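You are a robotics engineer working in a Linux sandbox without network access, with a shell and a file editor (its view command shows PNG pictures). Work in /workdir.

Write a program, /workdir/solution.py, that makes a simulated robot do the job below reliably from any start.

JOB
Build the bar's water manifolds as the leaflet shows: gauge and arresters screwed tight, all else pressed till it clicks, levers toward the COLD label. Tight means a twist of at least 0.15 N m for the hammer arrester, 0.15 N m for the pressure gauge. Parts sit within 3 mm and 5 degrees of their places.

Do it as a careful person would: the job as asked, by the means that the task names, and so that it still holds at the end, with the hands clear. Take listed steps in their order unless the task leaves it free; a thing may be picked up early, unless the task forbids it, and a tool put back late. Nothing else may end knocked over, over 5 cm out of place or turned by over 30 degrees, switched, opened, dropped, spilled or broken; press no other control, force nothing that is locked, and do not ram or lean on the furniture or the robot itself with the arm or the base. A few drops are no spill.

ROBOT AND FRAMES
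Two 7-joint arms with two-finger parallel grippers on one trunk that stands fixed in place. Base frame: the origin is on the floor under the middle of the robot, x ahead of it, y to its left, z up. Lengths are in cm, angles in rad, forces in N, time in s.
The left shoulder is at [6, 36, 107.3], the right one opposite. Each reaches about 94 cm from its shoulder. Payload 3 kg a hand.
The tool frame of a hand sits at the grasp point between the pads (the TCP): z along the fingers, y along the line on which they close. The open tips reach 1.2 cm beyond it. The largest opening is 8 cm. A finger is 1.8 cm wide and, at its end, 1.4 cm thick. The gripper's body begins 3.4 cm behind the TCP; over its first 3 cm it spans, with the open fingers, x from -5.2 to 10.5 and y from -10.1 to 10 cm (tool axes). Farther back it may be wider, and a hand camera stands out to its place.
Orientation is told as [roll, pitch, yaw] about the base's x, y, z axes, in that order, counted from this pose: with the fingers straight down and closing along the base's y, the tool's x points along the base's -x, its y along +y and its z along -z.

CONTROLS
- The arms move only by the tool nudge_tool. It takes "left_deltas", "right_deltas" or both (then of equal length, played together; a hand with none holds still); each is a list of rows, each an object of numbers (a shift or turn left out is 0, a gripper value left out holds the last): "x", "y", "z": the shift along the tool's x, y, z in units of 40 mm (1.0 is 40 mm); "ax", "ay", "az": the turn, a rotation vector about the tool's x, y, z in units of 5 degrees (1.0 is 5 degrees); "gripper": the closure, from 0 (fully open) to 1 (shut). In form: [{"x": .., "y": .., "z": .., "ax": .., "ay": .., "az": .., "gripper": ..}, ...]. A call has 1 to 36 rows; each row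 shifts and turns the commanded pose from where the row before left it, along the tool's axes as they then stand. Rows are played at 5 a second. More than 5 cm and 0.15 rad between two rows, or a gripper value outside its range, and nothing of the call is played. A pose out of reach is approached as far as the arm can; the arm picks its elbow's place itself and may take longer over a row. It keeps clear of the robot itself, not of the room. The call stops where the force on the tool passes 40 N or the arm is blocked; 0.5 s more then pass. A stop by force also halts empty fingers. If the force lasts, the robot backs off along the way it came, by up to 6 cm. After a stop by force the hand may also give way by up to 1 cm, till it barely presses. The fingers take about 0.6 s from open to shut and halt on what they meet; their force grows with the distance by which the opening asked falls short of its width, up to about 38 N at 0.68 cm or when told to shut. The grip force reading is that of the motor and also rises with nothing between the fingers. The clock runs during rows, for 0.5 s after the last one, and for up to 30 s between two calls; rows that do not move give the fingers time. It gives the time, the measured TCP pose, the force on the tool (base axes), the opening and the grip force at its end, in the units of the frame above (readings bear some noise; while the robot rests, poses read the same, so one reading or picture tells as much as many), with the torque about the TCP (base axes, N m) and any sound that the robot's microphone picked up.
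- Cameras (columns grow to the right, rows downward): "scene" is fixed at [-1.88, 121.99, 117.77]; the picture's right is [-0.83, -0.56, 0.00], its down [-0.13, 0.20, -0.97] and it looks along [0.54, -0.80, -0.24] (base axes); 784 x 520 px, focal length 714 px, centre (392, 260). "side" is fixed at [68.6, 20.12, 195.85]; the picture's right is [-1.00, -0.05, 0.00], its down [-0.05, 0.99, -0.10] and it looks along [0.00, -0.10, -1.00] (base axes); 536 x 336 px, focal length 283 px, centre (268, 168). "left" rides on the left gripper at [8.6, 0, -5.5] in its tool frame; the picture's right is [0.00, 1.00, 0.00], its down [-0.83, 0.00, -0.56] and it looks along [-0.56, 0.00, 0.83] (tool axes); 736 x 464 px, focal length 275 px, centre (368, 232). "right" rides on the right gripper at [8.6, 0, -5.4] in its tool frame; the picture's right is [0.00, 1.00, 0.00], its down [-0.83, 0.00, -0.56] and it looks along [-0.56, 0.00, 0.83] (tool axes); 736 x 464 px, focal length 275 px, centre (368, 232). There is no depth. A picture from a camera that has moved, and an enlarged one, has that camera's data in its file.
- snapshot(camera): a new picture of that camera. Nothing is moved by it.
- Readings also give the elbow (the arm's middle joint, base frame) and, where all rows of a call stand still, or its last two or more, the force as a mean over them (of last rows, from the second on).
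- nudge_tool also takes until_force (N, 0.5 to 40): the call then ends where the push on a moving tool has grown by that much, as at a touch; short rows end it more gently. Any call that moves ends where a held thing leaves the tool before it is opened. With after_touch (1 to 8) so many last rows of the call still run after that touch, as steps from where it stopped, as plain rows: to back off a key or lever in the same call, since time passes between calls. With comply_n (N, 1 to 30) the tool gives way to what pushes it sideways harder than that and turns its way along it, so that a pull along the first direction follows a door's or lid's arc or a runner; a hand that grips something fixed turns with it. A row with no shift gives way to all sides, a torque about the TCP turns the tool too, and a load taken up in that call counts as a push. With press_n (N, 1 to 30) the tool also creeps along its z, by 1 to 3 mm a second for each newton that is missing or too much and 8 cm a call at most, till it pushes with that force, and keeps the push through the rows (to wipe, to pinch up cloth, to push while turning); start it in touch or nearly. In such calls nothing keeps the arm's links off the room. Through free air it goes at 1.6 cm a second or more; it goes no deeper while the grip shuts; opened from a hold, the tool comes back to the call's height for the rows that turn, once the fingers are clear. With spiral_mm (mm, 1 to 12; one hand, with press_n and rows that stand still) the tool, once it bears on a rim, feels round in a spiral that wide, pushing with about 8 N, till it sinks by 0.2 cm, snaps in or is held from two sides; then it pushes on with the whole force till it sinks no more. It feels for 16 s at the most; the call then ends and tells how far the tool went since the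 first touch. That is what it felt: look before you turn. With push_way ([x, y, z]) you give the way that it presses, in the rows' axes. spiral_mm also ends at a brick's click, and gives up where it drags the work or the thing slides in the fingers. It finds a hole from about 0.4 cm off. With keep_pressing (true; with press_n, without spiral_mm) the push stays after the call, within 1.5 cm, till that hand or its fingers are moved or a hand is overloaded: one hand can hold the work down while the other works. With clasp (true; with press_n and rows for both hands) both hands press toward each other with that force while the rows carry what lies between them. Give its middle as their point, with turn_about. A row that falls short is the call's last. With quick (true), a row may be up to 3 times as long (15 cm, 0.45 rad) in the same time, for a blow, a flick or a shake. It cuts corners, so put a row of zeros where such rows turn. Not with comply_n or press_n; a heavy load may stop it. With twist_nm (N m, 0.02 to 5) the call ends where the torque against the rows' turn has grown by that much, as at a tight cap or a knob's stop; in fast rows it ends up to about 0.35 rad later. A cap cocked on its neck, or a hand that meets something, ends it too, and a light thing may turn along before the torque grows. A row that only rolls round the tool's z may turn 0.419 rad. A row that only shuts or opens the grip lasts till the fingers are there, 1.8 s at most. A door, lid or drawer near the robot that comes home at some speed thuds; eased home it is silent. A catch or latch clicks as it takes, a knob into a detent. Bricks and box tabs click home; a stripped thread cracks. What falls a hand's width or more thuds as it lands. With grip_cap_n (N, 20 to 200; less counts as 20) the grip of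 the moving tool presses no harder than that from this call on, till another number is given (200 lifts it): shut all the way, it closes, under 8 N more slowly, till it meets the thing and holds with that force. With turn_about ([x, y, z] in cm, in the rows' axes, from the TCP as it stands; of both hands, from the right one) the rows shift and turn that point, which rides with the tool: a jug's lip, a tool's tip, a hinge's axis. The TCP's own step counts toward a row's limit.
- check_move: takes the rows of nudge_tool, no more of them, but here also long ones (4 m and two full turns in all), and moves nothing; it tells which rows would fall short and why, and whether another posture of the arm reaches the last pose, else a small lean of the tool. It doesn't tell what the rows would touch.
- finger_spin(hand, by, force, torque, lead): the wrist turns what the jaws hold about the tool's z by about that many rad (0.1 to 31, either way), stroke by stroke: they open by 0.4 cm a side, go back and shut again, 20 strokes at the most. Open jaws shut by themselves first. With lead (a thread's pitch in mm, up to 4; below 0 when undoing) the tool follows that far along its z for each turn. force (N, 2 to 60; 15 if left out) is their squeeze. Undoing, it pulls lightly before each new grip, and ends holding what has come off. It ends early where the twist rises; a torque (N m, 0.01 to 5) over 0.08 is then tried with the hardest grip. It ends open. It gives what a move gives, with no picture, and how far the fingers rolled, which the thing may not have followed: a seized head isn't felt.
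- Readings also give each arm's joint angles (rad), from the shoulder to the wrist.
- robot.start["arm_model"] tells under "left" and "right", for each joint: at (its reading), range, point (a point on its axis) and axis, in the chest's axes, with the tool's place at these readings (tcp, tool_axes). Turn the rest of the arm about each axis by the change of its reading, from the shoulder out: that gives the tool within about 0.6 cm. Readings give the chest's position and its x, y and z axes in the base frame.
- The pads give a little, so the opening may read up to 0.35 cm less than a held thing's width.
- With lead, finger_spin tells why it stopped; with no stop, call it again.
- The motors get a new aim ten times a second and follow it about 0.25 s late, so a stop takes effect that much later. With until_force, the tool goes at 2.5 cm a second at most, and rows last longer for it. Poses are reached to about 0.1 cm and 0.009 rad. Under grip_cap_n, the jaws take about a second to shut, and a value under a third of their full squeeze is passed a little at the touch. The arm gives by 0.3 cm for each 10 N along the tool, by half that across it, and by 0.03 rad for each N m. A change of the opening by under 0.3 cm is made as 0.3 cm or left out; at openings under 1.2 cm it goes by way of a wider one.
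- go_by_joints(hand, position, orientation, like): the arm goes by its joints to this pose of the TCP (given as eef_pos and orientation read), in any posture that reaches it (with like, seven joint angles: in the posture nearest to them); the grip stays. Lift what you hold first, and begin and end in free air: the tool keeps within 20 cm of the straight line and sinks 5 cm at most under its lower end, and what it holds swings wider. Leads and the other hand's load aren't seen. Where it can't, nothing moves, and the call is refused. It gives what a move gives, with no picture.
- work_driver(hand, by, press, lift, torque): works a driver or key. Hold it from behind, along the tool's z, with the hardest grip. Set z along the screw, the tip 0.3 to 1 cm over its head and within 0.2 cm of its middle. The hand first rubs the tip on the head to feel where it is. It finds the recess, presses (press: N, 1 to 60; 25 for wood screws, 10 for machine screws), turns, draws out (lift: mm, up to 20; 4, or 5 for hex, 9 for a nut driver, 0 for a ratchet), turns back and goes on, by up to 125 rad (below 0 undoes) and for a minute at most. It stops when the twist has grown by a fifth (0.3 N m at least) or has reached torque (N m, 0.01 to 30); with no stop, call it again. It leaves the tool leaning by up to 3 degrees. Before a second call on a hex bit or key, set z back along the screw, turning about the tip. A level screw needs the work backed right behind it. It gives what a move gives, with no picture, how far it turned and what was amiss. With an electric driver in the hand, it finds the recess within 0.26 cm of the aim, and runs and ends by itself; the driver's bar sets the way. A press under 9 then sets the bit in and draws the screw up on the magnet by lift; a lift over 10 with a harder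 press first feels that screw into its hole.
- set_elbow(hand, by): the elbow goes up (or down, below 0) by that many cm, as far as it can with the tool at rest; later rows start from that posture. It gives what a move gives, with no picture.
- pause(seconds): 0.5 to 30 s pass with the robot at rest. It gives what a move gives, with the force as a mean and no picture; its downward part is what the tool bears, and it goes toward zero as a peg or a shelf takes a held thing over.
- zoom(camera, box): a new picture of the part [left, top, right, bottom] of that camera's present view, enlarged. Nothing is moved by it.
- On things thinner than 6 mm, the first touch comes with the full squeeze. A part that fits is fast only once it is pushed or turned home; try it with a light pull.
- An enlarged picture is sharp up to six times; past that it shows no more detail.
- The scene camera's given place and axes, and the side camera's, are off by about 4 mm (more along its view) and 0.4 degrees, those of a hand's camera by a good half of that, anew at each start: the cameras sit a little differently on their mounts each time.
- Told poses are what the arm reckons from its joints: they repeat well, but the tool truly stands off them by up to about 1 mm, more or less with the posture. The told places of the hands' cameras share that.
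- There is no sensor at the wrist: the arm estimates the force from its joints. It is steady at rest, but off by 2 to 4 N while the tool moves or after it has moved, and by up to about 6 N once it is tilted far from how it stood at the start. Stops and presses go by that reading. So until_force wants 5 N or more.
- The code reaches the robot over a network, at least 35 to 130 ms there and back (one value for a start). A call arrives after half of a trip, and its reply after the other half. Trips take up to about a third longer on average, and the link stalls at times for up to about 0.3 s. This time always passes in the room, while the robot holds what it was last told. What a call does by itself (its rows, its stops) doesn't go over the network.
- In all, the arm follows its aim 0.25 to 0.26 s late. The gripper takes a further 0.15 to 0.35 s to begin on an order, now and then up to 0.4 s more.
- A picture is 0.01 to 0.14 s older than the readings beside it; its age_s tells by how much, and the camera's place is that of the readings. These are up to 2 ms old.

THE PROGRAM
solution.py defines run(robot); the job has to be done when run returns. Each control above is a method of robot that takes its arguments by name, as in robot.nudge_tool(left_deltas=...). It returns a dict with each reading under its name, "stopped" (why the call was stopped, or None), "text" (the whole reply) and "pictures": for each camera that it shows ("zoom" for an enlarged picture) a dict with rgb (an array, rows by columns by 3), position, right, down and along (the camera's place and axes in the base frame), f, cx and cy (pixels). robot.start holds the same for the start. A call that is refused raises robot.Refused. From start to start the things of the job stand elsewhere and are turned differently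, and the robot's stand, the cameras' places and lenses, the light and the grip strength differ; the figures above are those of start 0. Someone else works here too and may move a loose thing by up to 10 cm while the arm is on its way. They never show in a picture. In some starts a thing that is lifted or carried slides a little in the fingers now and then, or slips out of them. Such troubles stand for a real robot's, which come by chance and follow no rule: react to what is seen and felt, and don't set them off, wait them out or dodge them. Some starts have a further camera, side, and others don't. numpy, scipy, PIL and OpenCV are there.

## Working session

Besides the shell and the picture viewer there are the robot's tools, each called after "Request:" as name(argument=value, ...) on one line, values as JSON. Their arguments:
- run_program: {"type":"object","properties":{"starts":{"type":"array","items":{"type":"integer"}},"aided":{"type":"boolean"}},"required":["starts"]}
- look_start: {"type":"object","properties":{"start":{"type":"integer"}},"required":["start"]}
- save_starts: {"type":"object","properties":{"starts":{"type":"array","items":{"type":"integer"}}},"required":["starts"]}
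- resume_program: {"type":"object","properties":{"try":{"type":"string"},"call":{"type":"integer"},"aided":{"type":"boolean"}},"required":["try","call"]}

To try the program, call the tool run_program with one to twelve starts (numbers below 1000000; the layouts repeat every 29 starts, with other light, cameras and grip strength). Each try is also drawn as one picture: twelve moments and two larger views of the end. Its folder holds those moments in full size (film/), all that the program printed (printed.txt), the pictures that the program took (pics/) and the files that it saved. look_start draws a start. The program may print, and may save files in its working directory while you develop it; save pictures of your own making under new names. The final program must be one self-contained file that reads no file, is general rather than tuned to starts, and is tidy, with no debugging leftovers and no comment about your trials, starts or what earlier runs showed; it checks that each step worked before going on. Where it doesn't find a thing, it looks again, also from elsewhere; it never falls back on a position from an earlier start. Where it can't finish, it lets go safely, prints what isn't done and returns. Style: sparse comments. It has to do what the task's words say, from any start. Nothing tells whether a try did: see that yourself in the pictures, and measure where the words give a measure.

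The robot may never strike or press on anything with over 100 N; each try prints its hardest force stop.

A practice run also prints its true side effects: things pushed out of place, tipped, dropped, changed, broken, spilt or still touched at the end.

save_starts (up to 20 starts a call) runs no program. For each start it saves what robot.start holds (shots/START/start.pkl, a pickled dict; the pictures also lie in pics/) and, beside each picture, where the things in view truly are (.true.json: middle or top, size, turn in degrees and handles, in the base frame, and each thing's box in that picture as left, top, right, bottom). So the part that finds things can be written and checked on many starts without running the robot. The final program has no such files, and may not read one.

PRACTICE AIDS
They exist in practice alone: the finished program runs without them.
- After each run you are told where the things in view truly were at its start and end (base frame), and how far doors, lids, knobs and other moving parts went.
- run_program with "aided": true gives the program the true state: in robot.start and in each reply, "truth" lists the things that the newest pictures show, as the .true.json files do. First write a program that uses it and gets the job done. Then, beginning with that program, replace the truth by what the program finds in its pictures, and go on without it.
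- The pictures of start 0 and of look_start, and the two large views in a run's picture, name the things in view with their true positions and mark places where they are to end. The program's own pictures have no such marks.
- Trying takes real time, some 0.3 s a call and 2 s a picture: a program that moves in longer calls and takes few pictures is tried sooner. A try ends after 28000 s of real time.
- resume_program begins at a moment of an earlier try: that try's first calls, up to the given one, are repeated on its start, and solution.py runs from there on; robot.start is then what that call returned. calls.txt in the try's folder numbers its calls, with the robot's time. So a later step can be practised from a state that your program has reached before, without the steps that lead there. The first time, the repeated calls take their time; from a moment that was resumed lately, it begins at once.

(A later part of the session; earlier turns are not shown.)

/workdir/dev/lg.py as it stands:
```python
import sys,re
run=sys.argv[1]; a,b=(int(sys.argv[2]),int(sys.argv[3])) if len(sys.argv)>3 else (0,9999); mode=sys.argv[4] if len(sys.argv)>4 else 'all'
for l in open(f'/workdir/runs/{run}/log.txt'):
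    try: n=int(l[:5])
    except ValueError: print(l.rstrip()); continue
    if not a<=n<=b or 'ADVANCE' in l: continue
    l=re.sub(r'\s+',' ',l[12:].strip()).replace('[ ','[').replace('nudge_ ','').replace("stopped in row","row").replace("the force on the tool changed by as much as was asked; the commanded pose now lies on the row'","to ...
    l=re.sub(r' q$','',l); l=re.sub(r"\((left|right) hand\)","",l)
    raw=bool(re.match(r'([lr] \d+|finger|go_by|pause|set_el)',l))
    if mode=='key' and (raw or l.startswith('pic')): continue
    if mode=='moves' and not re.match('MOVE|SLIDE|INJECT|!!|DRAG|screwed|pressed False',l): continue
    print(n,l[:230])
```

Request:
run_program(starts=[33,42,44,45,46,47,48,49,52,53,54,55], aided=true)

```text
start 33: the program ran to its end; ended at 1538 s after 634 calls; force stops 5, the hardest at 62 N; side effects: none; picture: runs/030_start33/film.png
truly, at the start (base frame, cm): manifold board middle [69.8, 4.3, 75.3], turned -90.0 degrees; hot manifold middle [82.0, 44.4, 75.8], turned 92.0 degrees; hot valve middle [57.8, 28.0, 75.1], turned 50.0 degrees; pipe stub middle [81.7, -25.3, 79.0], turned -116.0 degrees; hot valve middle [66.4, 48.0, 75.1], turned 67.0 degrees; pipe stub middle [73.7, -28.1, 79.0], turned -116.0 degrees; hot valve middle [72.7, 37.0, 75.1], turned -97.0 degrees; pipe stub middle [76.5, -36.1, 79.0], turned -116.0 degrees; hammer arrester middle [50.0, -14.5, 75.3], turned -115.0 degrees; cold manifold middle [51.7, 7.5, 77.3], turned -100.0 degrees; cold valve middle [76.9, 28.2, 75.1], turned 83.0 degrees; pipe stub middle [76.3, -22.7, 79.0], turned -116.0 degrees; cold valve middle [52.0, 44.1, 75.1], turned 26.0 degrees; pipe stub middle [79.1, -30.7, 79.0], turned -116.0 degrees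; cold valve middle [52.5, 35.8, 75.1], turned 75.0 degrees; pipe stub middle [71.1, -33.5, 79.0], turned -116.0 degrees
truly, at the end (base frame, cm): manifold board middle [62.0, 2.6, 75.3], turned -86.0 degrees; hot manifold middle [66.3, -0.3, 79.1], turned -86.0 degrees; hot valve middle [65.9, -2.6, 83.4], turned -84.0 degrees; pipe stub middle [65.6, 8.4, 88.6], turned -116.0 degrees; hot valve middle [65.4, 2.9, 83.4], turned -83.0 degrees; pipe stub middle [66.1, 3.0, 88.6], turned -101.0 degrees; hot valve middle [65.0, 8.3, 83.4], turned -85.0 degrees; pipe stub middle [66.6, -2.5, 88.6], turned 19.0 degrees; hammer arrester middle [67.0, -9.3, 84.5], turned -74.0 degrees; cold manifold middle [58.0, 2.3, 79.1], turned -86.0 degrees; cold valve middle [57.9, -3.2, 83.4], turned -84.0 degrees; pipe stub middle [57.7, 7.8, 88.6], turned -116.0 degrees; cold valve middle [57.4, 2.2, 83.4], turned -84.0 degrees; pipe stub middle [58.5, -3.1, 88.6], turned 158.0 degrees; cold valve middle [57.0, 7.7, 83.4], turned -84.0 degrees; pipe stub middle [58.0, 2.3, 88.6], turned -116.0 degrees
51: the hot manifold has been moved
433: the hot stub slipped out of the right hand
448: the cold stub slipped out of the right hand
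581: the fingers did not close on the hot stub as they should
632: Both manifolds are built.
calls 632 clock 1538 real 1379 cpu 95

start 42: the program ran to its end; ended at 1373 s after 513 calls; force stops 1, the hardest at 46 N; side effects: none; picture: runs/030_start42/film.png
truly, at the start (base frame, cm): manifold board middle [72.6, 4.2, 75.3], turned -95.0 degrees; hot manifold middle [73.9, 38.6, 75.8], turned -105.0 degrees; hot valve middle [58.3, 29.1, 75.1], turned 129.0 degrees; pipe stub middle [82.8, -19.3, 79.0], turned -91.0 degrees; hot valve middle [61.7, 49.5, 75.1], turned -2.0 degrees; pipe stub middle [76.7, -25.3, 79.0], turned -91.0 degrees; hot valve middle [49.8, 19.2, 75.1], turned 62.0 degrees; pipe stub middle [82.7, -31.3, 79.0], turned -91.0 degrees; hammer arrester middle [65.7, -21.4, 75.3], turned -128.0 degrees; cold manifold middle [55.2, -11.7, 77.3], turned -86.0 degrees; cold valve middle [52.4, 38.2, 75.1], turned 139.0 degrees; pipe stub middle [76.8, -19.3, 79.0], turned -91.0 degrees; cold valve middle [56.3, 9.9, 75.1], turned -94.0 degrees; pipe stub middle [82.7, -25.3, 79.0], turned -91.0 degrees; cold valve middle [86.2, 27.6, 75.1], turned 82.0 degrees; pipe stub middle [76.7, -31.3, 79.0], turned -91.0 degrees
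truly, at the end (base frame, cm): manifold board middle [61.3, 4.5, 75.3], turned -87.0 degrees; hot manifold middle [65.5, 1.5, 79.1], turned -87.0 degrees; hot valve middle [64.7, 4.7, 83.4], turned -85.0 degrees; pipe stub middle [65.6, -0.8, 88.6], turned -88.0 degrees; hot valve middle [65.0, -0.8, 83.4], turned -86.0 degrees; pipe stub middle [65.3, 4.7, 88.6], turned -87.0 degrees; hot valve middle [64.4, 10.2, 83.4], turned -87.0 degrees; pipe stub middle [65.1, 10.3, 88.6], turned -87.0 degrees; hammer arrester middle [57.9, -7.9, 84.5], turned 62.0 degrees; cold manifold middle [57.3, 4.3, 79.1], turned -87.0 degrees; cold valve middle [56.7, 4.3, 83.4], turned -87.0 degrees; pipe stub middle [57.1, 9.9, 88.6], turned -87.0 degrees; cold valve middle [56.4, 9.8, 83.4], turned -89.0 degrees; pipe stub middle [57.6, -1.1, 88.6], turned -87.0 degrees; cold valve middle [57.0, -1.2, 83.4], turned -86.0 degrees; pipe stub middle [57.4, 4.4, 88.6], turned -88.0 degrees
151: the arrester slipped out of the right hand
511: Both manifolds are built.
calls 511 clock 1372 real 1218 cpu 66

start 44: the program ran to its end; ended at 1302 s after 485 calls; force stops 2, the hardest at 80 N; side effects: none; picture: runs/030_start44/film.png
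truly, at the start (base frame, cm): manifold board middle [73.5, 2.6, 75.3], turned -80.0 degrees; hot manifold middle [91.9, 36.5, 75.8], turned -1.0 degrees; hot valve middle [46.3, 9.4, 75.1], turned 75.0 degrees; pipe stub middle [77.8, -24.5, 79.0], turned -60.0 degrees; hot valve middle [64.6, 31.2, 75.1], turned 29.0 degrees; pipe stub middle [75.6, -32.7, 79.0], turned -60.0 degrees; hot valve middle [57.2, 36.0, 75.1], turned -14.0 degrees; pipe stub middle [83.8, -34.9, 79.0], turned -60.0 degrees; hammer arrester middle [48.8, -11.4, 75.3], turned -147.0 degrees; cold manifold middle [55.6, 9.9, 77.3], turned -82.0 degrees; cold valve middle [51.6, 51.5, 75.1], turned 61.0 degrees; pipe stub middle [72.6, -27.5, 79.0], turned -60.0 degrees; cold valve middle [84.6, 27.9, 75.1], turned 158.0 degrees; pipe stub middle [80.8, -29.7, 79.0], turned -60.0 degrees; cold valve middle [61.2, 49.0, 75.1], turned -158.0 degrees; pipe stub middle [78.6, -37.9, 79.0], turned -60.0 degrees
truly, at the end (base frame, cm): manifold board middle [63.7, 0.9, 75.3], turned -74.0 degrees; hot manifold middle [68.5, -1.1, 79.1], turned -74.0 degrees; hot valve middle [68.5, -3.4, 83.4], turned -73.0 degrees; pipe stub middle [69.1, -3.3, 88.6], turned -59.0 degrees; hot valve middle [67.0, 1.9, 83.4], turned -72.0 degrees; pipe stub middle [67.6, 2.1, 88.6], turned -44.0 degrees; hot valve middle [65.4, 7.2, 83.4], turned -74.0 degrees; pipe stub middle [66.1, 7.4, 88.6], turned -59.0 degrees; hammer arrester middle [63.3, -11.9, 84.5], turned 79.0 degrees; cold manifold middle [59.9, -0.2, 79.1], turned -74.0 degrees; cold valve middle [57.7, 4.9, 83.4], turned -73.0 degrees; pipe stub middle [58.3, 5.1, 88.6], turned -59.0 degrees; cold valve middle [60.8, -5.7, 83.4], turned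 -73.0 degrees; pipe stub middle [61.4, -5.5, 88.6], turned -58.0 degrees; cold valve middle [59.3, -0.4, 83.4], turned -73.0 degrees; pipe stub middle [59.9, -0.2, 88.6], turned -59.0 degrees
483: Both manifolds are built.
calls 483 clock 1301 real 1182 cpu 69

start 45: the program ran to its end; ended at 1383 s after 516 calls; force stops 0; side effects: none; picture: runs/030_start45/film.png
truly, at the start (base frame, cm): manifold board middle [71.1, -1.2, 75.3], turned 93.0 degrees; hot manifold middle [61.5, 46.8, 75.8], turned -11.0 degrees; hot valve middle [50.1, 34.7, 75.1], turned 12.0 degrees; pipe stub middle [76.7, -29.1, 79.0], turned -88.0 degrees; hot valve middle [85.3, 10.6, 75.1], turned 135.0 degrees; pipe stub middle [70.9, -35.4, 79.0], turned -88.0 degrees; hot valve middle [49.6, 24.5, 75.1], turned -171.0 degrees; pipe stub middle [77.1, -41.1, 79.0], turned -88.0 degrees; hammer arrester middle [56.1, -50.0, 75.3], turned 166.0 degrees; cold manifold middle [52.7, -2.0, 77.3], turned -72.0 degrees; cold valve middle [83.0, 23.3, 75.1], turned 29.0 degrees; pipe stub middle [70.7, -29.4, 79.0], turned -88.0 degrees; cold valve middle [67.8, 33.9, 75.1], turned 36.0 degrees; pipe stub middle [76.9, -35.1, 79.0], turned -88.0 degrees; cold valve middle [64.9, 21.8, 75.1], turned -93.0 degrees; pipe stub middle [71.1, -41.4, 79.0], turned -88.0 degrees
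truly, at the end (base frame, cm): manifold board middle [65.5, -1.3, 75.3], turned 90.0 degrees; hot manifold middle [61.5, 2.0, 79.1], turned 90.0 degrees; hot valve middle [62.1, 4.3, 83.4], turned 91.0 degrees; pipe stub middle [61.5, -1.2, 88.6], turned -91.0 degrees; hot valve middle [62.1, -6.7, 83.4], turned 89.0 degrees; pipe stub middle [61.5, 4.3, 88.6], turned -90.0 degrees; hot valve middle [62.1, -1.3, 83.4], turned 88.0 degrees; pipe stub middle [61.5, -6.7, 88.6], turned -75.0 degrees; hammer arrester middle [61.5, 10.9, 84.5], turned -75.0 degrees; cold manifold middle [69.5, -1.3, 79.1], turned 90.0 degrees; cold valve middle [70.1, 4.2, 83.4], turned 88.0 degrees; pipe stub middle [69.5, 4.3, 88.6], turned -90.0 degrees; cold valve middle [70.1, -6.8, 83.4], turned 88.0 degrees; pipe stub middle [69.5, -1.3, 88.6], turned -90.0 degrees; cold valve middle [70.1, -1.3, 83.4], turned 90.0 degrees; pipe stub middle [69.4, -6.8, 88.6], turned -91.0 degrees
254: the hot valve slipped out of the left hand
514: Both manifolds are built.
calls 514 clock 1382 real 1257 cpu 71

start 46: the program ran to its end; ended at 1296 s after 503 calls; force stops 1, the hardest at 64 N; side effects: none; picture: runs/030_start46/film.png
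truly, at the start (base frame, cm): manifold board middle [80.8, -6.9, 75.3], turned -86.0 degrees; hot manifold middle [81.0, 29.9, 75.8], turned 3.0 degrees; hot valve middle [61.6, 49.0, 75.1], turned 51.0 degrees; pipe stub middle [93.7, -36.1, 79.0], turned -118.0 degrees; hot valve middle [68.9, 20.5, 75.1], turned 102.0 degrees; pipe stub middle [85.6, -38.6, 79.0], turned -118.0 degrees; hot valve middle [79.5, 17.5, 75.1], turned -81.0 degrees; pipe stub middle [88.1, -46.7, 79.0], turned -118.0 degrees; hammer arrester middle [62.3, -35.9, 75.3], turned 112.0 degrees; cold manifold middle [62.1, -5.4, 77.3], turned -93.0 degrees; cold valve middle [61.0, 34.3, 75.1], turned -48.0 degrees; pipe stub middle [88.4, -33.3, 79.0], turned -118.0 degrees; cold valve middle [62.1, 23.2, 75.1], turned 0.0 degrees; pipe stub middle [90.9, -41.4, 79.0], turned -118.0 degrees; cold valve middle [70.4, 41.1, 75.1], turned -145.0 degrees; pipe stub middle [82.8, -43.9, 79.0], turned -118.0 degrees
truly, at the end (base frame, cm): manifold board middle [69.3, -8.7, 75.3], turned -78.0 degrees; hot manifold middle [73.9, -11.1, 79.1], turned -78.0 degrees; hot valve middle [73.7, -13.4, 83.4], turned -76.0 degrees; pipe stub middle [72.1, -2.5, 88.6], turned -108.0 degrees; hot valve middle [72.6, -8.0, 83.4], turned -76.0 degrees; pipe stub middle [73.2, -7.8, 88.6], turned -123.0 degrees; hot valve middle [71.5, -2.6, 83.4], turned -79.0 degrees; pipe stub middle [74.4, -13.2, 88.6], turned -122.0 degrees; hammer arrester middle [67.8, -21.4, 84.5], turned -104.0 degrees; cold manifold middle [65.4, -9.5, 79.1], turned -78.0 degrees; cold valve middle [63.6, -4.3, 83.4], turned -76.0 degrees; pipe stub middle [66.6, -14.8, 88.6], turned -123.0 degrees; cold valve middle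 [64.8, -9.6, 83.4], turned -78.0 degrees; pipe stub middle [65.4, -9.5, 88.6], turned -108.0 degrees; cold valve middle [65.9, -15.0, 83.4], turned -80.0 degrees; pipe stub middle [64.3, -4.1, 88.6], turned -124.0 degrees
63: the hot manifold has been moved
180: the cold valve has been moved
214: the hot valve has been moved
265: the fingers did not get down beside the cold valve
501: Both manifolds are built.
calls 501 clock 1296 real 1207 cpu 67

start 47: the program ran to its end; ended at 1310 s after 505 calls; force stops 0; side effects: none; picture: runs/030_start47/film.png
truly, at the start (base frame, cm): manifold board middle [69.8, -2.7, 75.3], turned -83.0 degrees; hot manifold middle [93.5, 25.1, 75.8], turned 21.0 degrees; hot valve middle [53.9, 19.3, 75.1], turned 25.0 degrees; pipe stub middle [79.3, -30.2, 79.0], turned -75.0 degrees; hot valve middle [65.7, 46.6, 75.1], turned 11.0 degrees; pipe stub middle [75.0, -37.5, 79.0], turned -75.0 degrees; hot valve middle [52.9, 31.9, 75.1], turned -84.0 degrees; pipe stub middle [82.3, -41.8, 79.0], turned -75.0 degrees; hammer arrester middle [89.3, -43.9, 75.3], turned 62.0 degrees; cold manifold middle [50.1, -20.6, 77.3], turned -89.0 degrees; cold valve middle [49.9, 8.9, 75.1], turned -180.0 degrees; pipe stub middle [73.5, -31.7, 79.0], turned -75.0 degrees; cold valve middle [74.4, 26.1, 75.1], turned -140.0 degrees; pipe stub middle [80.8, -36.0, 79.0], turned -75.0 degrees; cold valve middle [63.7, 24.3, 75.1], turned 63.0 degrees; pipe stub middle [76.5, -43.3, 79.0], turned -75.0 degrees
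truly, at the end (base frame, cm): manifold board middle [66.0, -4.3, 75.3], turned -81.0 degrees; hot manifold middle [70.5, -6.9, 79.1], turned -81.0 degrees; hot valve middle [70.3, -9.2, 83.4], turned -82.0 degrees; pipe stub middle [69.1, 1.8, 88.6], turned -81.0 degrees; hot valve middle [68.5, 1.7, 83.4], turned -81.0 degrees; pipe stub middle [70.9, -9.0, 88.6], turned -51.0 degrees; hot valve middle [69.4, -3.8, 83.4], turned -80.0 degrees; pipe stub middle [70.1, -3.6, 88.6], turned -81.0 degrees; hammer arrester middle [64.0, -17.0, 84.5], turned -69.0 degrees; cold manifold middle [62.1, -5.0, 79.1], turned -81.0 degrees; cold valve middle [62.4, -10.5, 83.4], turned -79.0 degrees; pipe stub middle [63.0, -10.4, 88.6], turned -81.0 degrees; cold valve middle [61.5, -5.1, 83.4], turned -80.0 degrees; pipe stub middle [62.1, -4.9, 88.6], turned -81.0 degrees; cold valve middle [60.6, 0.4, 83.4], turned -82.0 degrees; pipe stub middle [61.2, 0.5, 88.6], turned -81.0 degrees
283: the cold valve slipped out of the left hand
503: Both manifolds are built.
calls 503 clock 1310 real 1196 cpu 73

start 48: the program ran to its end; ended at 1292 s after 497 calls; force stops 2, the hardest at 47 N; side effects: none; picture: runs/030_start48/film.png
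truly, at the start (base frame, cm): manifold board middle [69.4, 5.7, 75.3], turned -90.0 degrees; hot manifold middle [80.4, 50.7, 75.8], turned -140.0 degrees; hot valve middle [84.8, -2.5, 75.1], turned -24.0 degrees; pipe stub middle [83.6, -25.7, 79.0], turned -109.0 degrees; hot valve middle [52.4, 20.2, 75.1], turned -142.0 degrees; pipe stub middle [75.9, -29.4, 79.0], turned -109.0 degrees; hot valve middle [61.9, 32.8, 75.1], turned -100.0 degrees; pipe stub middle [79.6, -37.0, 79.0], turned -109.0 degrees; hammer arrester middle [62.6, -42.5, 75.3], turned 24.0 degrees; cold manifold middle [55.6, -2.5, 77.3], turned 93.0 degrees; cold valve middle [52.3, 41.3, 75.1], turned 95.0 degrees; pipe stub middle [77.9, -23.7, 79.0], turned -109.0 degrees; cold valve middle [61.1, 55.6, 75.1], turned 15.0 degrees; pipe stub middle [81.6, -31.3, 79.0], turned -109.0 degrees; cold valve middle [77.9, 35.4, 75.1], turned -84.0 degrees; pipe stub middle [73.9, -35.0, 79.0], turned -109.0 degrees
truly, at the end (base frame, cm): manifold board middle [63.5, 2.1, 75.3], turned -85.0 degrees; hot manifold middle [67.8, -0.8, 79.1], turned -85.0 degrees; hot valve middle [66.9, 2.4, 83.4], turned -86.0 degrees; pipe stub middle [67.1, 7.9, 88.6], turned -115.0 degrees; hot valve middle [66.4, 7.8, 83.4], turned -84.0 degrees; pipe stub middle [67.5, 2.4, 88.6], turned -115.0 degrees; hot valve middle [67.4, -3.2, 83.4], turned -83.0 degrees; pipe stub middle [68.0, -3.1, 88.6], turned -115.0 degrees; hammer arrester middle [60.6, -10.4, 84.5], turned -58.0 degrees; cold manifold middle [59.6, 1.7, 79.1], turned -85.0 degrees; cold valve middle [58.9, 1.6, 83.4], turned -83.0 degrees; pipe stub middle [59.1, 7.2, 88.6], turned -115.0 degrees; cold valve middle [58.5, 7.1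, 83.4], turned -84.0 degrees; pipe stub middle [59.6, 1.7, 88.6], turned -115.0 degrees; cold valve middle [59.4, -3.8, 83.4], turned -84.0 degrees; pipe stub middle [60.1, -3.8, 88.6], turned -115.0 degrees
65: the cold manifold has to go the other way round
89: the hot manifold has been moved
495: Both manifolds are built.
calls 495 clock 1292 real 1181 cpu 67

start 49: the program ran to its end; ended at 288 s after 162 calls; force stops 0; side effects: none; picture: runs/030_start49/film.png
truly, at the start (base frame, cm): manifold board middle [82.6, 15.5, 75.3], turned -85.0 degrees; hot manifold middle [91.3, 48.9, 75.8], turned -136.0 degrees; hot valve middle [75.3, 52.5, 75.1], turned -133.0 degrees; pipe stub middle [83.9, -12.2, 79.0], turned -111.0 degrees; hot valve middle [70.3, 42.5, 75.1], turned -148.0 degrees; pipe stub middle [76.2, -15.7, 79.0], turned -111.0 degrees; hot valve middle [62.4, 47.0, 75.1], turned 48.0 degrees; pipe stub middle [79.7, -23.4, 79.0], turned -111.0 degrees; hammer arrester middle [60.6, -23.9, 75.3], turned -122.0 degrees; cold manifold middle [67.7, 11.9, 77.3], turned -90.0 degrees; cold valve middle [60.6, 29.2, 75.1], turned 180.0 degrees; pipe stub middle [78.3, -10.1, 79.0], turned -111.0 degrees; cold valve middle [61.4, 37.6, 75.1], turned -53.0 degrees; pipe stub middle [81.8, -17.8, 79.0], turned -111.0 degrees; cold valve middle [74.3, 63.7, 75.1], turned 136.0 degrees; pipe stub middle [74.1, -21.3, 79.0], turned -111.0 degrees
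truly, at the end (base frame, cm): manifold board middle [82.6, 15.5, 75.3], turned -85.0 degrees; hot manifold middle [66.1, 10.0, 77.3], turned 105.0 degrees; hot valve middle [75.3, 52.5, 75.1], turned -133.0 degrees; pipe stub middle [83.9, -12.2, 79.0], turned -111.0 degrees; hot valve middle [70.3, 42.5, 75.1], turned -148.0 degrees; pipe stub middle [76.2, -15.7, 79.0], turned -111.0 degrees; hot valve middle [62.4, 47.0, 75.1], turned 48.0 degrees; pipe stub middle [79.7, -23.4, 79.0], turned -111.0 degrees; hammer arrester middle [60.6, -23.9, 75.3], turned -122.0 degrees; cold manifold middle [78.6, 15.2, 79.1], turned -85.0 degrees; cold valve middle [60.6, 29.2, 75.1], turned 180.0 degrees; pipe stub middle [78.3, -10.1, 79.0], turned -111.0 degrees; cold valve middle [61.4, 37.6, 75.1], turned -53.0 degrees; pipe stub middle [81.8, -17.8, 79.0], turned -111.0 degrees; cold valve middle [74.3, 63.7, 75.1], turned 136.0 degrees; pipe stub middle [74.1, -21.3, 79.0], turned -111.0 degrees
74: the left hand did not get there
78: the left hand did not get there
82: the left hand did not get there
86: the left hand did not get there
92: the left hand did not get there
96: the left hand did not get there
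100: the left hand did not get there
104: the left hand did not get there
108: the left hand did not get there
160: Not done: 2 x arrester not fitted; 1 x gauge not fitted; 3 x cold valve not fitted; 3 x cold stub not fitted; 1 x hot manifold not fitted; 3 x hot valve not fitted; 3 x hot stub not fitted
calls 160 clock 288 real 342 cpu 66

start 52: the program ran to its end; ended at 1629 s after 664 calls; force stops 0; side effects: none; picture: runs/030_start52/film.png
truly, at the start (base frame, cm): manifold board middle [67.4, 7.3, 75.3], turned -96.0 degrees; hot manifold middle [76.2, 49.7, 75.8], turned 112.0 degrees; hot valve middle [85.2, 17.3, 75.1], turned -63.0 degrees; pipe stub middle [80.2, -17.5, 79.0], turned -100.0 degrees; hot valve middle [86.9, 42.1, 75.1], turned -46.0 degrees; pipe stub middle [73.3, -22.4, 79.0], turned -100.0 degrees; hot valve middle [63.9, 56.9, 75.1], turned 78.0 degrees; pipe stub middle [78.3, -29.3, 79.0], turned -100.0 degrees; hammer arrester middle [60.8, -31.8, 75.3], turned 1.0 degrees; cold manifold middle [51.6, 12.2, 77.3], turned -97.0 degrees; cold valve middle [54.1, 47.8, 75.1], turned -115.0 degrees; pipe stub middle [74.3, -16.5, 79.0], turned -100.0 degrees; cold valve middle [68.4, 34.5, 75.1], turned 59.0 degrees; pipe stub middle [79.3, -23.4, 79.0], turned -100.0 degrees; cold valve middle [57.6, 38.4, 75.1], turned 76.0 degrees; pipe stub middle [72.3, -28.3, 79.0], turned -100.0 degrees
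truly, at the end (base frame, cm): manifold board middle [57.4, 7.3, 75.3], turned -96.0 degrees; hot manifold middle [61.0, 3.6, 79.1], turned -95.0 degrees; hot valve middle [60.2, 1.5, 83.4], turned -94.0 degrees; pipe stub middle [60.9, 1.4, 88.6], turned -96.0 degrees; hot valve middle [60.7, 7.0, 83.4], turned -96.0 degrees; pipe stub middle [61.4, 6.9, 88.6], turned -96.0 degrees; hot valve middle [61.3, 12.4, 83.4], turned -95.0 degrees; pipe stub middle [61.9, 12.4, 88.6], turned -95.0 degrees; hammer arrester middle [60.2, -5.3, 84.5], turned -60.0 degrees; cold manifold middle [53.4, 7.6, 79.1], turned -96.0 degrees; cold valve middle [52.8, 7.7, 83.4], turned -94.0 degrees; pipe stub middle [53.9, 13.1, 88.6], turned -95.0 degrees; cold valve middle [53.3, 13.2, 83.4], turned -95.0 degrees; pipe stub middle [53.4, 7.7, 88.6], turned -96.0 degrees; cold valve middle [52.2, 2.2, 83.4], turned -94.0 degrees; pipe stub middle [52.9, 2.2, 88.6], turned -94.0 degrees
90: the hot manifold has been moved
98: the hot manifold slipped out of the left hand
220: the arrester slipped out of the right hand
279: the cold valve slipped out of the left hand
411: the hot valve slipped out of the left hand
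555: the cold stub does not enter its seat
662: Both manifolds are built.
calls 662 clock 1629 real 1484 cpu 89

start 53: the program ran to its end; ended at 249 s after 152 calls; force stops 0; side effects: none; picture: runs/030_start53/film.png
truly, at the start (base frame, cm): manifold board middle [67.6, -2.5, 75.3], turned -85.0 degrees; hot manifold middle [85.1, 40.5, 75.8], turned -98.0 degrees; hot valve middle [54.3, 45.9, 75.1], turned 107.0 degrees; pipe stub middle [78.3, -26.9, 79.0], turned -71.0 degrees; hot valve middle [53.0, 25.4, 75.1], turned -109.0 degrees; pipe stub middle [74.5, -34.5, 79.0], turned -71.0 degrees; hot valve middle [71.6, 43.8, 75.1], turned -65.0 degrees; pipe stub middle [82.1, -38.3, 79.0], turned -71.0 degrees; hammer arrester middle [51.1, -33.6, 75.3], turned 3.0 degrees; cold manifold middle [52.6, -0.3, 77.3], turned -86.0 degrees; cold valve middle [62.0, 32.9, 75.1], turned -56.0 degrees; pipe stub middle [72.6, -28.8, 79.0], turned -71.0 degrees; cold valve middle [48.8, 19.7, 75.1], turned 57.0 degrees; pipe stub middle [80.2, -32.6, 79.0], turned -71.0 degrees; cold valve middle [77.0, 24.0, 75.1], turned -87.0 degrees; pipe stub middle [76.4, -40.2, 79.0], turned -71.0 degrees
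truly, at the end (base frame, cm): manifold board middle [67.6, -2.5, 75.3], turned -85.0 degrees; hot manifold middle [54.0, -16.0, 77.3], turned 90.0 degrees; hot valve middle [54.3, 45.9, 75.1], turned 107.0 degrees; pipe stub middle [78.3, -26.9, 79.0], turned -71.0 degrees; hot valve middle [53.0, 25.4, 75.1], turned -109.0 degrees; pipe stub middle [74.5, -34.5, 79.0], turned -71.0 degrees; hot valve middle [71.6, 43.8, 75.1], turned -65.0 degrees; pipe stub middle [82.1, -38.3, 79.0], turned -71.0 degrees; hammer arrester middle [51.1, -33.6, 75.3], turned 3.0 degrees; cold manifold middle [63.6, -2.8, 79.1], turned -85.0 degrees; cold valve middle [62.0, 32.9, 75.1], turned -56.0 degrees; pipe stub middle [72.6, -28.8, 79.0], turned -71.0 degrees; cold valve middle [48.8, 19.7, 75.1], turned 57.0 degrees; pipe stub middle [80.2, -32.6, 79.0], turned -71.0 degrees; cold valve middle [77.0, 23.9, 75.1], turned -87.0 degrees; pipe stub middle [76.4, -40.2, 79.0], turned -71.0 degrees
66: the left hand did not get there
70: the left hand did not get there
74: the left hand did not get there
78: the left hand did not get there
82: the left hand did not get there
86: the left hand did not get there
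90: the left hand did not get there
94: the left hand did not get there
98: the left hand did not get there
150: Not done: 2 x arrester not fitted; 1 x gauge not fitted; 3 x cold valve not fitted; 3 x cold stub not fitted; 1 x hot manifold not fitted; 3 x hot valve not fitted; 3 x hot stub not fitted
calls 150 clock 249 real 271 cpu 46

start 54: the program ran to its end; ended at 1237 s after 449 calls; force stops 0; side effects: none; picture: runs/030_start54/film.png
truly, at the start (base frame, cm): manifold board middle [66.2, 12.4, 75.3], turned -90.0 degrees; hot manifold middle [79.0, 43.8, 75.8], turned -152.0 degrees; hot valve middle [86.2, 14.6, 75.1], turned -138.0 degrees; pipe stub middle [75.1, -12.2, 79.0], turned -80.0 degrees; hot valve middle [47.8, 18.3, 75.1], turned -15.0 degrees; pipe stub middle [70.3, -19.1, 79.0], turned -80.0 degrees; hot valve middle [55.5, 36.4, 75.1], turned 148.0 degrees; pipe stub middle [77.2, -24.0, 79.0], turned -80.0 degrees; hammer arrester middle [68.5, -39.4, 75.3], turned -20.0 degrees; cold manifold middle [53.9, 10.8, 77.3], turned -91.0 degrees; cold valve middle [85.4, 27.0, 75.1], turned -53.0 degrees; pipe stub middle [69.2, -13.2, 79.0], turned -80.0 degrees; cold valve middle [56.7, 43.1, 75.1], turned -36.0 degrees; pipe stub middle [76.2, -18.1, 79.0], turned -80.0 degrees; cold valve middle [59.6, 58.9, 75.1], turned -40.0 degrees; pipe stub middle [71.3, -25.0, 79.0], turned -80.0 degrees
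truly, at the end (base frame, cm): manifold board middle [52.8, 11.0, 75.3], turned -86.0 degrees; hot manifold middle [57.0, 8.0, 79.1], turned -86.0 degrees; hot valve middle [56.6, 5.8, 83.4], turned -85.0 degrees; pipe stub middle [57.2, 5.8, 88.6], turned -86.0 degrees; hot valve middle [55.8, 16.7, 83.4], turned -88.0 degrees; pipe stub middle [56.4, 16.8, 88.6], turned -85.0 degrees; hot valve middle [56.2, 11.3, 83.4], turned -86.0 degrees; pipe stub middle [56.9, 11.4, 88.6], turned -86.0 degrees; hammer arrester middle [49.7, -1.5, 84.5], turned -54.0 degrees; cold manifold middle [48.8, 10.7, 79.1], turned -86.0 degrees; cold valve middle [48.6, 5.2, 83.4], turned -84.0 degrees; pipe stub middle [48.4, 16.2, 88.6], turned -86.0 degrees; cold valve middle [48.2, 10.7, 83.4], turned -87.0 degrees; pipe stub middle [49.3, 5.2, 88.6], turned -86.0 degrees; cold valve middle [47.8, 16.1, 83.4], turned -84.0 degrees; pipe stub middle [48.9, 10.7, 88.6], turned -56.0 degrees
447: Both manifolds are built.
calls 447 clock 1236 real 1135 cpu 57

start 55: the program ran to its end; ended at 1352 s after 549 calls; force stops 1, the hardest at 52 N; side effects: none; picture: runs/030_start55/film.png
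truly, at the start (base frame, cm): manifold board middle [74.8, 14.8, 75.3], turned -96.0 degrees; hot manifold middle [89.5, 44.3, 75.8], turned -6.0 degrees; hot valve middle [76.0, 56.8, 75.1], turned 6.0 degrees; pipe stub middle [74.0, -9.8, 79.0], turned -79.0 degrees; hot valve middle [59.5, 47.6, 75.1], turned -64.0 degrees; pipe stub middle [69.2, -16.8, 79.0], turned -79.0 degrees; hot valve middle [65.2, 62.2, 75.1], turned -108.0 degrees; pipe stub middle [76.3, -21.6, 79.0], turned -79.0 degrees; hammer arrester middle [57.1, -21.1, 75.3], turned -156.0 degrees; cold manifold middle [54.4, 25.2, 77.3], turned 74.0 degrees; cold valve middle [66.4, 55.2, 75.1], turned -93.0 degrees; pipe stub middle [68.1, -10.9, 79.0], turned -79.0 degrees; cold valve middle [57.8, 57.1, 75.1], turned 3.0 degrees; pipe stub middle [75.1, -15.7, 79.0], turned -79.0 degrees; cold valve middle [67.1, 38.1, 75.1], turned -76.0 degrees; pipe stub middle [70.4, -22.7, 79.0], turned -79.0 degrees
truly, at the end (base frame, cm): manifold board middle [53.8, 13.2, 75.3], turned -88.0 degrees; hot manifold middle [57.9, 10.1, 79.1], turned -88.0 degrees; hot valve middle [57.2, 13.3, 83.4], turned -86.0 degrees; pipe stub middle [57.6, 18.9, 88.6], turned -73.0 degrees; hot valve middle [57.0, 18.8, 83.4], turned -89.0 degrees; pipe stub middle [57.9, 7.9, 88.6], turned -73.0 degrees; hot valve middle [57.3, 7.8, 83.4], turned -87.0 degrees; pipe stub middle [57.8, 13.3, 88.6], turned -73.0 degrees; hammer arrester middle [50.2, 0.9, 84.5], turned 63.0 degrees; cold manifold middle [49.8, 13.1, 79.1], turned -88.0 degrees; cold valve middle [49.3, 7.6, 83.4], turned -86.0 degrees; pipe stub middle [50.0, 7.7, 88.6], turned -73.0 degrees; cold valve middle [49.2, 13.1, 83.4], turned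 -87.0 degrees; pipe stub middle [49.8, 13.1, 88.6], turned -73.0 degrees; cold valve middle [49.0, 18.6, 83.4], turned -90.0 degrees; pipe stub middle [49.6, 18.6, 88.6], turned -73.0 degrees
49: the cold manifold has to go the other way round
364: the cold valve slipped out of the left hand
547: Both manifolds are built.
calls 547 clock 1352 real 1213 cpu 66
```

```bash
cd /workdir && python dev/lg.py 030_start53 56 72 all | grep -v "^[0-9]* pic" | cut -c1-260; python dev/lg.py 030_start49 66 76 all | grep -v "^[0-9]* pic" | cut -c1-260
```

```text
56 l 1 [82.48, 38.66, 77.4] F [-2.6, -0.3, -4.3] w 1.56
57 l 31 [54.01, -13.65, 81.05] F [-0.4, -2.3, -0.6] w 1.56 q [1.44 1.25 -0.67 1.13 2.84 -0.57 -1.62]
58 in hand 0.69x469 [-0.09 0.03 0.01] [-0.22 -0.32 -0.02] TRUE [-0.09 -0.06 -0.09] tilt 0/1
59 l 4 {uf: 10} [53.95, -13.75, 80.21] F [-1.8, -2.2, -1.3] w 1.56
60 l 7 {uf: 5} [53.93, -13.74, 79.62] F [-1.4, 0.3, -2.9] w 1.56 q STOP row 5 : touchs line, as far along as th
60 lower: height 0.08
61 l 1 [53.93, -13.75, 79.64] F [-1.2, 0.7, 0.4] w 3.04
62 l 3 [53.94, -13.69, 83.32] F [-1.4, -0.7, 0.8] w 3.04
62 MOVE right hot manifold [54.01 -16.05 76.49] -> [71.62 -2.1 75.8 ] lean 0>0 skew 0 cost 0.8
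63 l 25 [53.89, -13.38, 86.77] F [1.0, -1.3, 0.7] w 7.96 q [1.46 1.11 -0.7 1.23 2.88 -0.57 -1.72]
64 l 24 [58.02, 28.07, 97.4] F [0.1, -1.5, 1.9] w 7.96 q [-0.07 0.29 0.32 1.92 2.82 -0.57 -2.68]
65 l 5 [58.04, 28.62, 98.31] F [-1.3, 0.2, 0.8] w 7.96
66 l 11 [58.03, 29.86, 98.32] F [-0.5, 1.2, 0.6] w 7.96 q [-0.14 0.27 0.35 1.93 2.87 -0.56 -2.77]
66 !! the left hand did not get there
66 MOVE right hot manifold [54.01 -16.05 76.49] -> [71.62 -2.1 75.8 ] lean 0>0 skew 0 cost 0.8
67 l 10 [58.07, 30.78, 98.4] F [1.8, 0.3, 1.3] w 7.96 q [-0.19 0.26 0.38 1.93 2.88 -0.56 -2.8 ]
68 l 10 [58.13, 31.72, 98.51] F [-0.1, 0.3, 0.6] w 7.96 q [-0.24 0.26 0.41 1.93 2.88 -0.57 -2.82]
69 l 5 [58.06, 32.09, 99.23] F [0.4, -1.0, 2.2] w 7.96
70 l 10 [58.08, 32.72, 99.25] F [-0.4, -0.5, 2.2] w 7.96 q [-0.34 0.25 0.49 1.94 2.88 -0.57 -2.84]
70 !! the left hand did not get there
70 MOVE left hot manifold [54.01 -16.05 76.49] -> [71.62 -2.1 75.8 ] lean 12>12 skew 0 cost 0.8
71 l 16 [57.8, 30.84, 98.55] F [-1.3, -0.2, -0.5] w 7.96 q [-0.27 0.26 0.48 1.95 2.83 -0.57 -2.75]
72 l 15 [57.55, 29.12, 97.66] F [-0.5, 0.4, 2.2] w 7.96 q [-0.14 0.27 0.36 1.94 2.87 -0.57 -2.75]
66 in hand 0.74x432 [-0.02 0.02 0.02] [-0.21 -0.06 0.23] TRUE [0.04 -0.05 -0.04] tilt 0/1
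67 l 4 {uf: 10} [65.41, 12.25, 80.16] F [1.6, 1.6, -3.3] w 1.56
68 l 6 {uf: 5} [65.39, 12.22, 79.71] F [3.0, 1.0, -3.0] w 1.56 q STOP row 6 : touchs line, as far along as th
68 lower: height 0.08
69 l 1 [65.41, 12.24, 79.73] F [2.8, 1.1, -0.7] w 3.05
70 l 3 [65.38, 12.25, 84.22] F [3.2, 0.9, -1.7] w 3.05
70 MOVE left hot manifold [66.04 10.03 76.49] -> [86.47 15.99 75.8 ] lean 24>24 skew 0 cost 1.6
71 l 15 [65.49, 11.35, 86.71] F [1.5, 3.0, -2.1] w 7.99 q [0.77 0.83 -0.32 1.41 2.86 -0.57 -2.07]
72 l 9 [65.4, 11.39, 86.61] F [2.1, 2.8, -1.6] w 7.99 q [0.76 0.83 -0.3 1.41 2.87 -0.57 -2.08]
73 l 8 [64.5, 15.6, 93.17] F [2.0, -0.2, -0.1] w 7.99
74 l 11 [64.5, 15.52, 92.9] F [1.1, 0.9, 0.8] w 7.99 q [0.69 0.62 -0.27 1.57 2.81 -0.57 -2.14]
74 !! the left hand did not get there
74 MOVE left hot manifold [66.04 10.03 76.49] -> [86.47 15.99 75.8 ] lean 24>24 skew 0 cost 2.4
75 l 10 [64.4, 15.55, 92.71] F [1.7, 1.1, 0.3] w 7.99 q [0.68 0.62 -0.26 1.57 2.82 -0.57 -2.15]
76 l 10 [64.32, 15.64, 92.5] F [1.3, 1.9, -0.8] w 7.99 q [0.67 0.62 -0.24 1.57 2.82 -0.57 -2.17]
```

```bash
cd /workdir && grep -H "passed its limit" runs/030*/log.txt | sed -E 's/ +/ /g; s/q \[.*\] / /; s/STOP stopped in row ([0-9]+).*limit at ([0-9]+) N.*/ROW \1 \2N/; s/nudge_//; s/runs.//; s/.log.txt//' | cut -c1-140; python dev/press.py 'runs/030*/log.txt' | cut -c1-170;  python dev/press.py 'runs/030*/log.txt' stub | cut -c1-170
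```

```text
030_start33: 292 892.3  l 21 [58.1, 2.18, 88.11] F [1.0, 3.3, 2.8] w 0.03  ROW 19 45N
030_start33: 294 896.4  l 13 [58.05, 2.18, 87.7] F [-1.1, 2.4, 4.2] w 0.0  HEARD snap ROW 13 62N
030_start33: 332 966.9  l 22 [66.2, 2.76, 88.08] F [-0.3, -0.3, 4.4] w 0.9  ROW 21 42N
030_start33: 334 971.0  l 13 [66.16, 2.63, 87.96] F [-2.5, 1.8, 2.5] w 0.0  ROW 13 50N
030_start33: 336 974.4  l 9 [66.27, 2.8, 87.89] F [-2.5, 1.7, 2.5] w 0.0  ROW 9 47N
030_start42: 314 980.4  l 22 [65.42, 4.72, 87.73] F [-1.1, -0.5, 1.3] w 0.0  HEARD snap ROW 18 46N
030_start44: 382 1101.1  l 22 [69.22, -3.36, 88.04] F [-0.4, -0.6, 2.0] w 0.0  ROW 21 43N
030_start44: 384 1105.3  l 13 [69.16, -3.37, 87.95] F [0.2, -0.1, 0.3] w 0.0  HEARD snap ROW 13 80N
030_start46: 375 1068.2  r 22 [66.75, -14.85, 87.74] F [-0.3, -2.9, 3.2] w 0.0  HEARD snap ROW 22 64N
030_start48: 334 984.2  l 22 [59.69, 1.59, 88.06] F [-2.0, -0.7, 3.4] w 0.0  ROW 19 41N
030_start48: 336 988.4  l 13 [59.69, 1.62, 87.71] F [0.0, 0.8, 2.0] w 0.0  HEARD snap ROW 13 47N
030_start55: 325 942.7  l 22 [57.99, 13.3, 87.66] F [-0.4, 2.2, -0.9] w 0.59  HEARD snap ROW 21 52N
030_start33  284  h 1.24  top 86.31(6,13) 86.19(7,22) 86.17(10,27) 86.17(1,2) pressed True height 3.87
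030_start33  324  h 0.61 spiral top 86.32(6,15) 86.27(7,21) 86.25(10,28) 86.24(1,1) pressed True height 0.49
030_start42  306  h 0.62 spiral top 86.29(6,15) 86.27(7,20) 86.25(10,27) 86.25(1,1) pressed True height 3.86
030_start44  374  h 1.02  top 86.28(5,13) 86.21(8,21) 86.19(8,27) 86.20(1,0) pressed True height 3.93
030_start46  367  h 0.61 spiral top 86.31(5,15) 86.29(8,21) 86.26(8,26) 86.27(0,0) pressed True height 3.83
030_start48  326  h 0.72 spiral top 86.38(6,14) 86.35(7,20) 86.29(10,26) 86.29(1,-1) pressed True height 3.86
030_start55  317  h 1.37  top 86.27(7,11) 86.23(8,19) 86.21(9,26) 86.21(3,-1) pressed True height 3.79
53 plain ok; heights [0.55  0.594 0.65  1.11  1.2   1.26  1.29 ] presses [ 0  1 45  7] spiral 14.0 [0.62 0.63 0.65 0.61 0.61 0.64 0.63 0.73 0.69 0.63 0.61 0.55 0.57 0.66]
60 plain ok; heights [0.03   0.08   0.14   0.16   0.2025 0.2515 0.35  ] presses [ 0  0 42 18] spiral 0.0 []
```

```bash
cd /workdir && python dev/lg.py 030_start53 46 57 all | grep -v "^[0-9]* pic" | cut -c1-200; python dev/lg.py 030_start49 55 65 all | grep -v "^[0-9]* pic" | cut -c1-200; cat dev/t_state.py; ls runs/030_start53/state* runs/030_start49/state* | head -12 | tr '\n' ' '; sed -n 57,58p runs/030_start53/calls.txt | cut -c1-400
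```

```text
46 r 5 {'press_n': 28, 'push_way': [-0.01, 0.0, 1.0]} [63.62, -2.81, 81.11] F [-16.0, -7.8, 24.4] w 1.6 q HEARD snap
46 pressed True height 0.01
47 r 1 [63.64, -2.81, 81.12] F [-3.3, -2.9, -0.7] w 3.08
48 r 3 [63.63, -2.85, 84.22] F [-1.5, -2.5, -2.0] w 3.08
48 MOVE left hot manifold [85.89 40.45 75.8 ] -> [54. -19.2 74. ] lean 42>48 skew 0 cost 5.9
49 r 29 [61.65, -64.06, 107.08] F [-1.4, 0.3, -1.9] w 8.0 q [0.07 0.27 -0.59 1.77 0.16 1.15 -0.57]
50 l 31 [82.48, 38.56, 80.81] F [0.0, 1.2, -1.1] w 8.0 q [-0.28 0.95 0.24 1.7 -0.2 -0.19 -3.29]
51 locate hot manifold [1.2] [85.89 40.54 75.8 ] moved [0. 0.09 0. ] 0.0 TRUE [0.02 -0.08 0. ] tilt 90/90
52 l 4 [82.51, 38.64, 79.88] F [0.7, -2.4, -1.4] w 3.04
53 l 9 {uf: 9} [82.49, 38.56, 75.88] F [1.5, -0.1, -0.9] w 3.04 q [-0.25 1.07 0.2 1.62 -0.22 -0.24 -3.27]
54 l 1 [82.5, 38.58, 75.9] F [-0.4, 0.9, 0.7] w 1.56
55 l 1 [82.46, 38.58, 76.53] F [0.7, -1.6, -2.4] w 1.56
56 l 1 [82.48, 38.66, 77.4] F [-2.6, -0.3, -4.3] w 1.56
57 l 31 [54.01, -13.65, 81.05] F [-0.4, -2.3, -0.6] w 1.56 q [1.44 1.25 -0.67 1.13 2.84 -0.57 -1.62]
55 l 5 {'press_n': 28, 'push_way': [0.0, -0.0, 1.0]} [78.51, 15.3, 81.16] F [-9.9, 4.0, 23.4] w 1.58 q HEARD snap
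55 pressed True height 0.04
56 l 1 [78.53, 15.3, 81.16] F [2.0, 0.1, 0.0] w 3.07
57 l 3 [78.47, 15.29, 84.04] F [2.1, 2.1, -1.3] w 3.07
57 MOVE left hot manifold [91.72 48.51 75.8 ] -> [66.83 6.91 74. ] lean 48>42 skew 0 cost 7.7
58 l 26 [87.77, 49.13, 80.95] F [1.8, 2.2, -1.8] w 7.94 q [-0.33 1.16 0.13 1.06 0.99 0.75 1.36]
59 locate hot manifold [1.22] [91.72 48.46 75.8 ] moved [0. -0.06 0. ] 0.1 TRUE [0.2 -0.09 0. ] tilt 90/90
60 l 4 [87.9, 49.08, 80.13] F [2.5, 2.3, -3.0] w 3.07
61 l 10 {uf: 9} [87.97, 49.13, 75.88] F [1.6, 2.9, -0.5] w 3.07 q [-0.32 1.3 0.13 0.92 0.98 0.75 1.34]
62 l 1 [87.97, 49.09, 75.9] F [2.3, 2.3, 0.2] w 1.56
63 l 1 [87.91, 49.08, 76.57] F [2.7, 0.8, -5.1] w 1.56
64 l 1 [87.9, 49.12, 77.25] F [2.9, 1.6, -6.2] w 1.56
65 l 24 [65.45, 12.18, 80.94] F [1.9, 2.0, -3.2] w 1.56 q [1.02 0.95 -0.44 1.65 2.2 -0.36 -1.21]
import sys; _b=sys.argv[1:]; sys.argv=sys.argv[:1]
exec(open('/workdir/dev/why.py').read().split("if __name__")[0])
for a in _b:
    run,n=a.split(':'); j=load_state(f'/workdir/runs/{run}/state_{n}.pkl'); t=time.time(); j.build()
    print(a,'moves',j.n,'%.0fs'%(time.time()-t),{a:len(b) for a,b in j.open.items() if b} or 'DONE','|',', '.join(j.log),flush=True)
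runs/030_start49/state_100.pkl runs/030_start49/state_104.pkl runs/030_start49/state_108.pkl runs/030_start49/state_112.pkl runs/030_start49/state_116.pkl runs/030_start49/state_120.pkl runs/030_start49/state_124.pkl runs/030_start49/state_128.pkl runs/030_start49/state_132.pkl runs/030_start49/state_136.pkl runs/030_start49/state_140.pkl runs/030_start49/state_144.pkl 57 148.8 s nudge_tool
58 148.8 s snapshot
```

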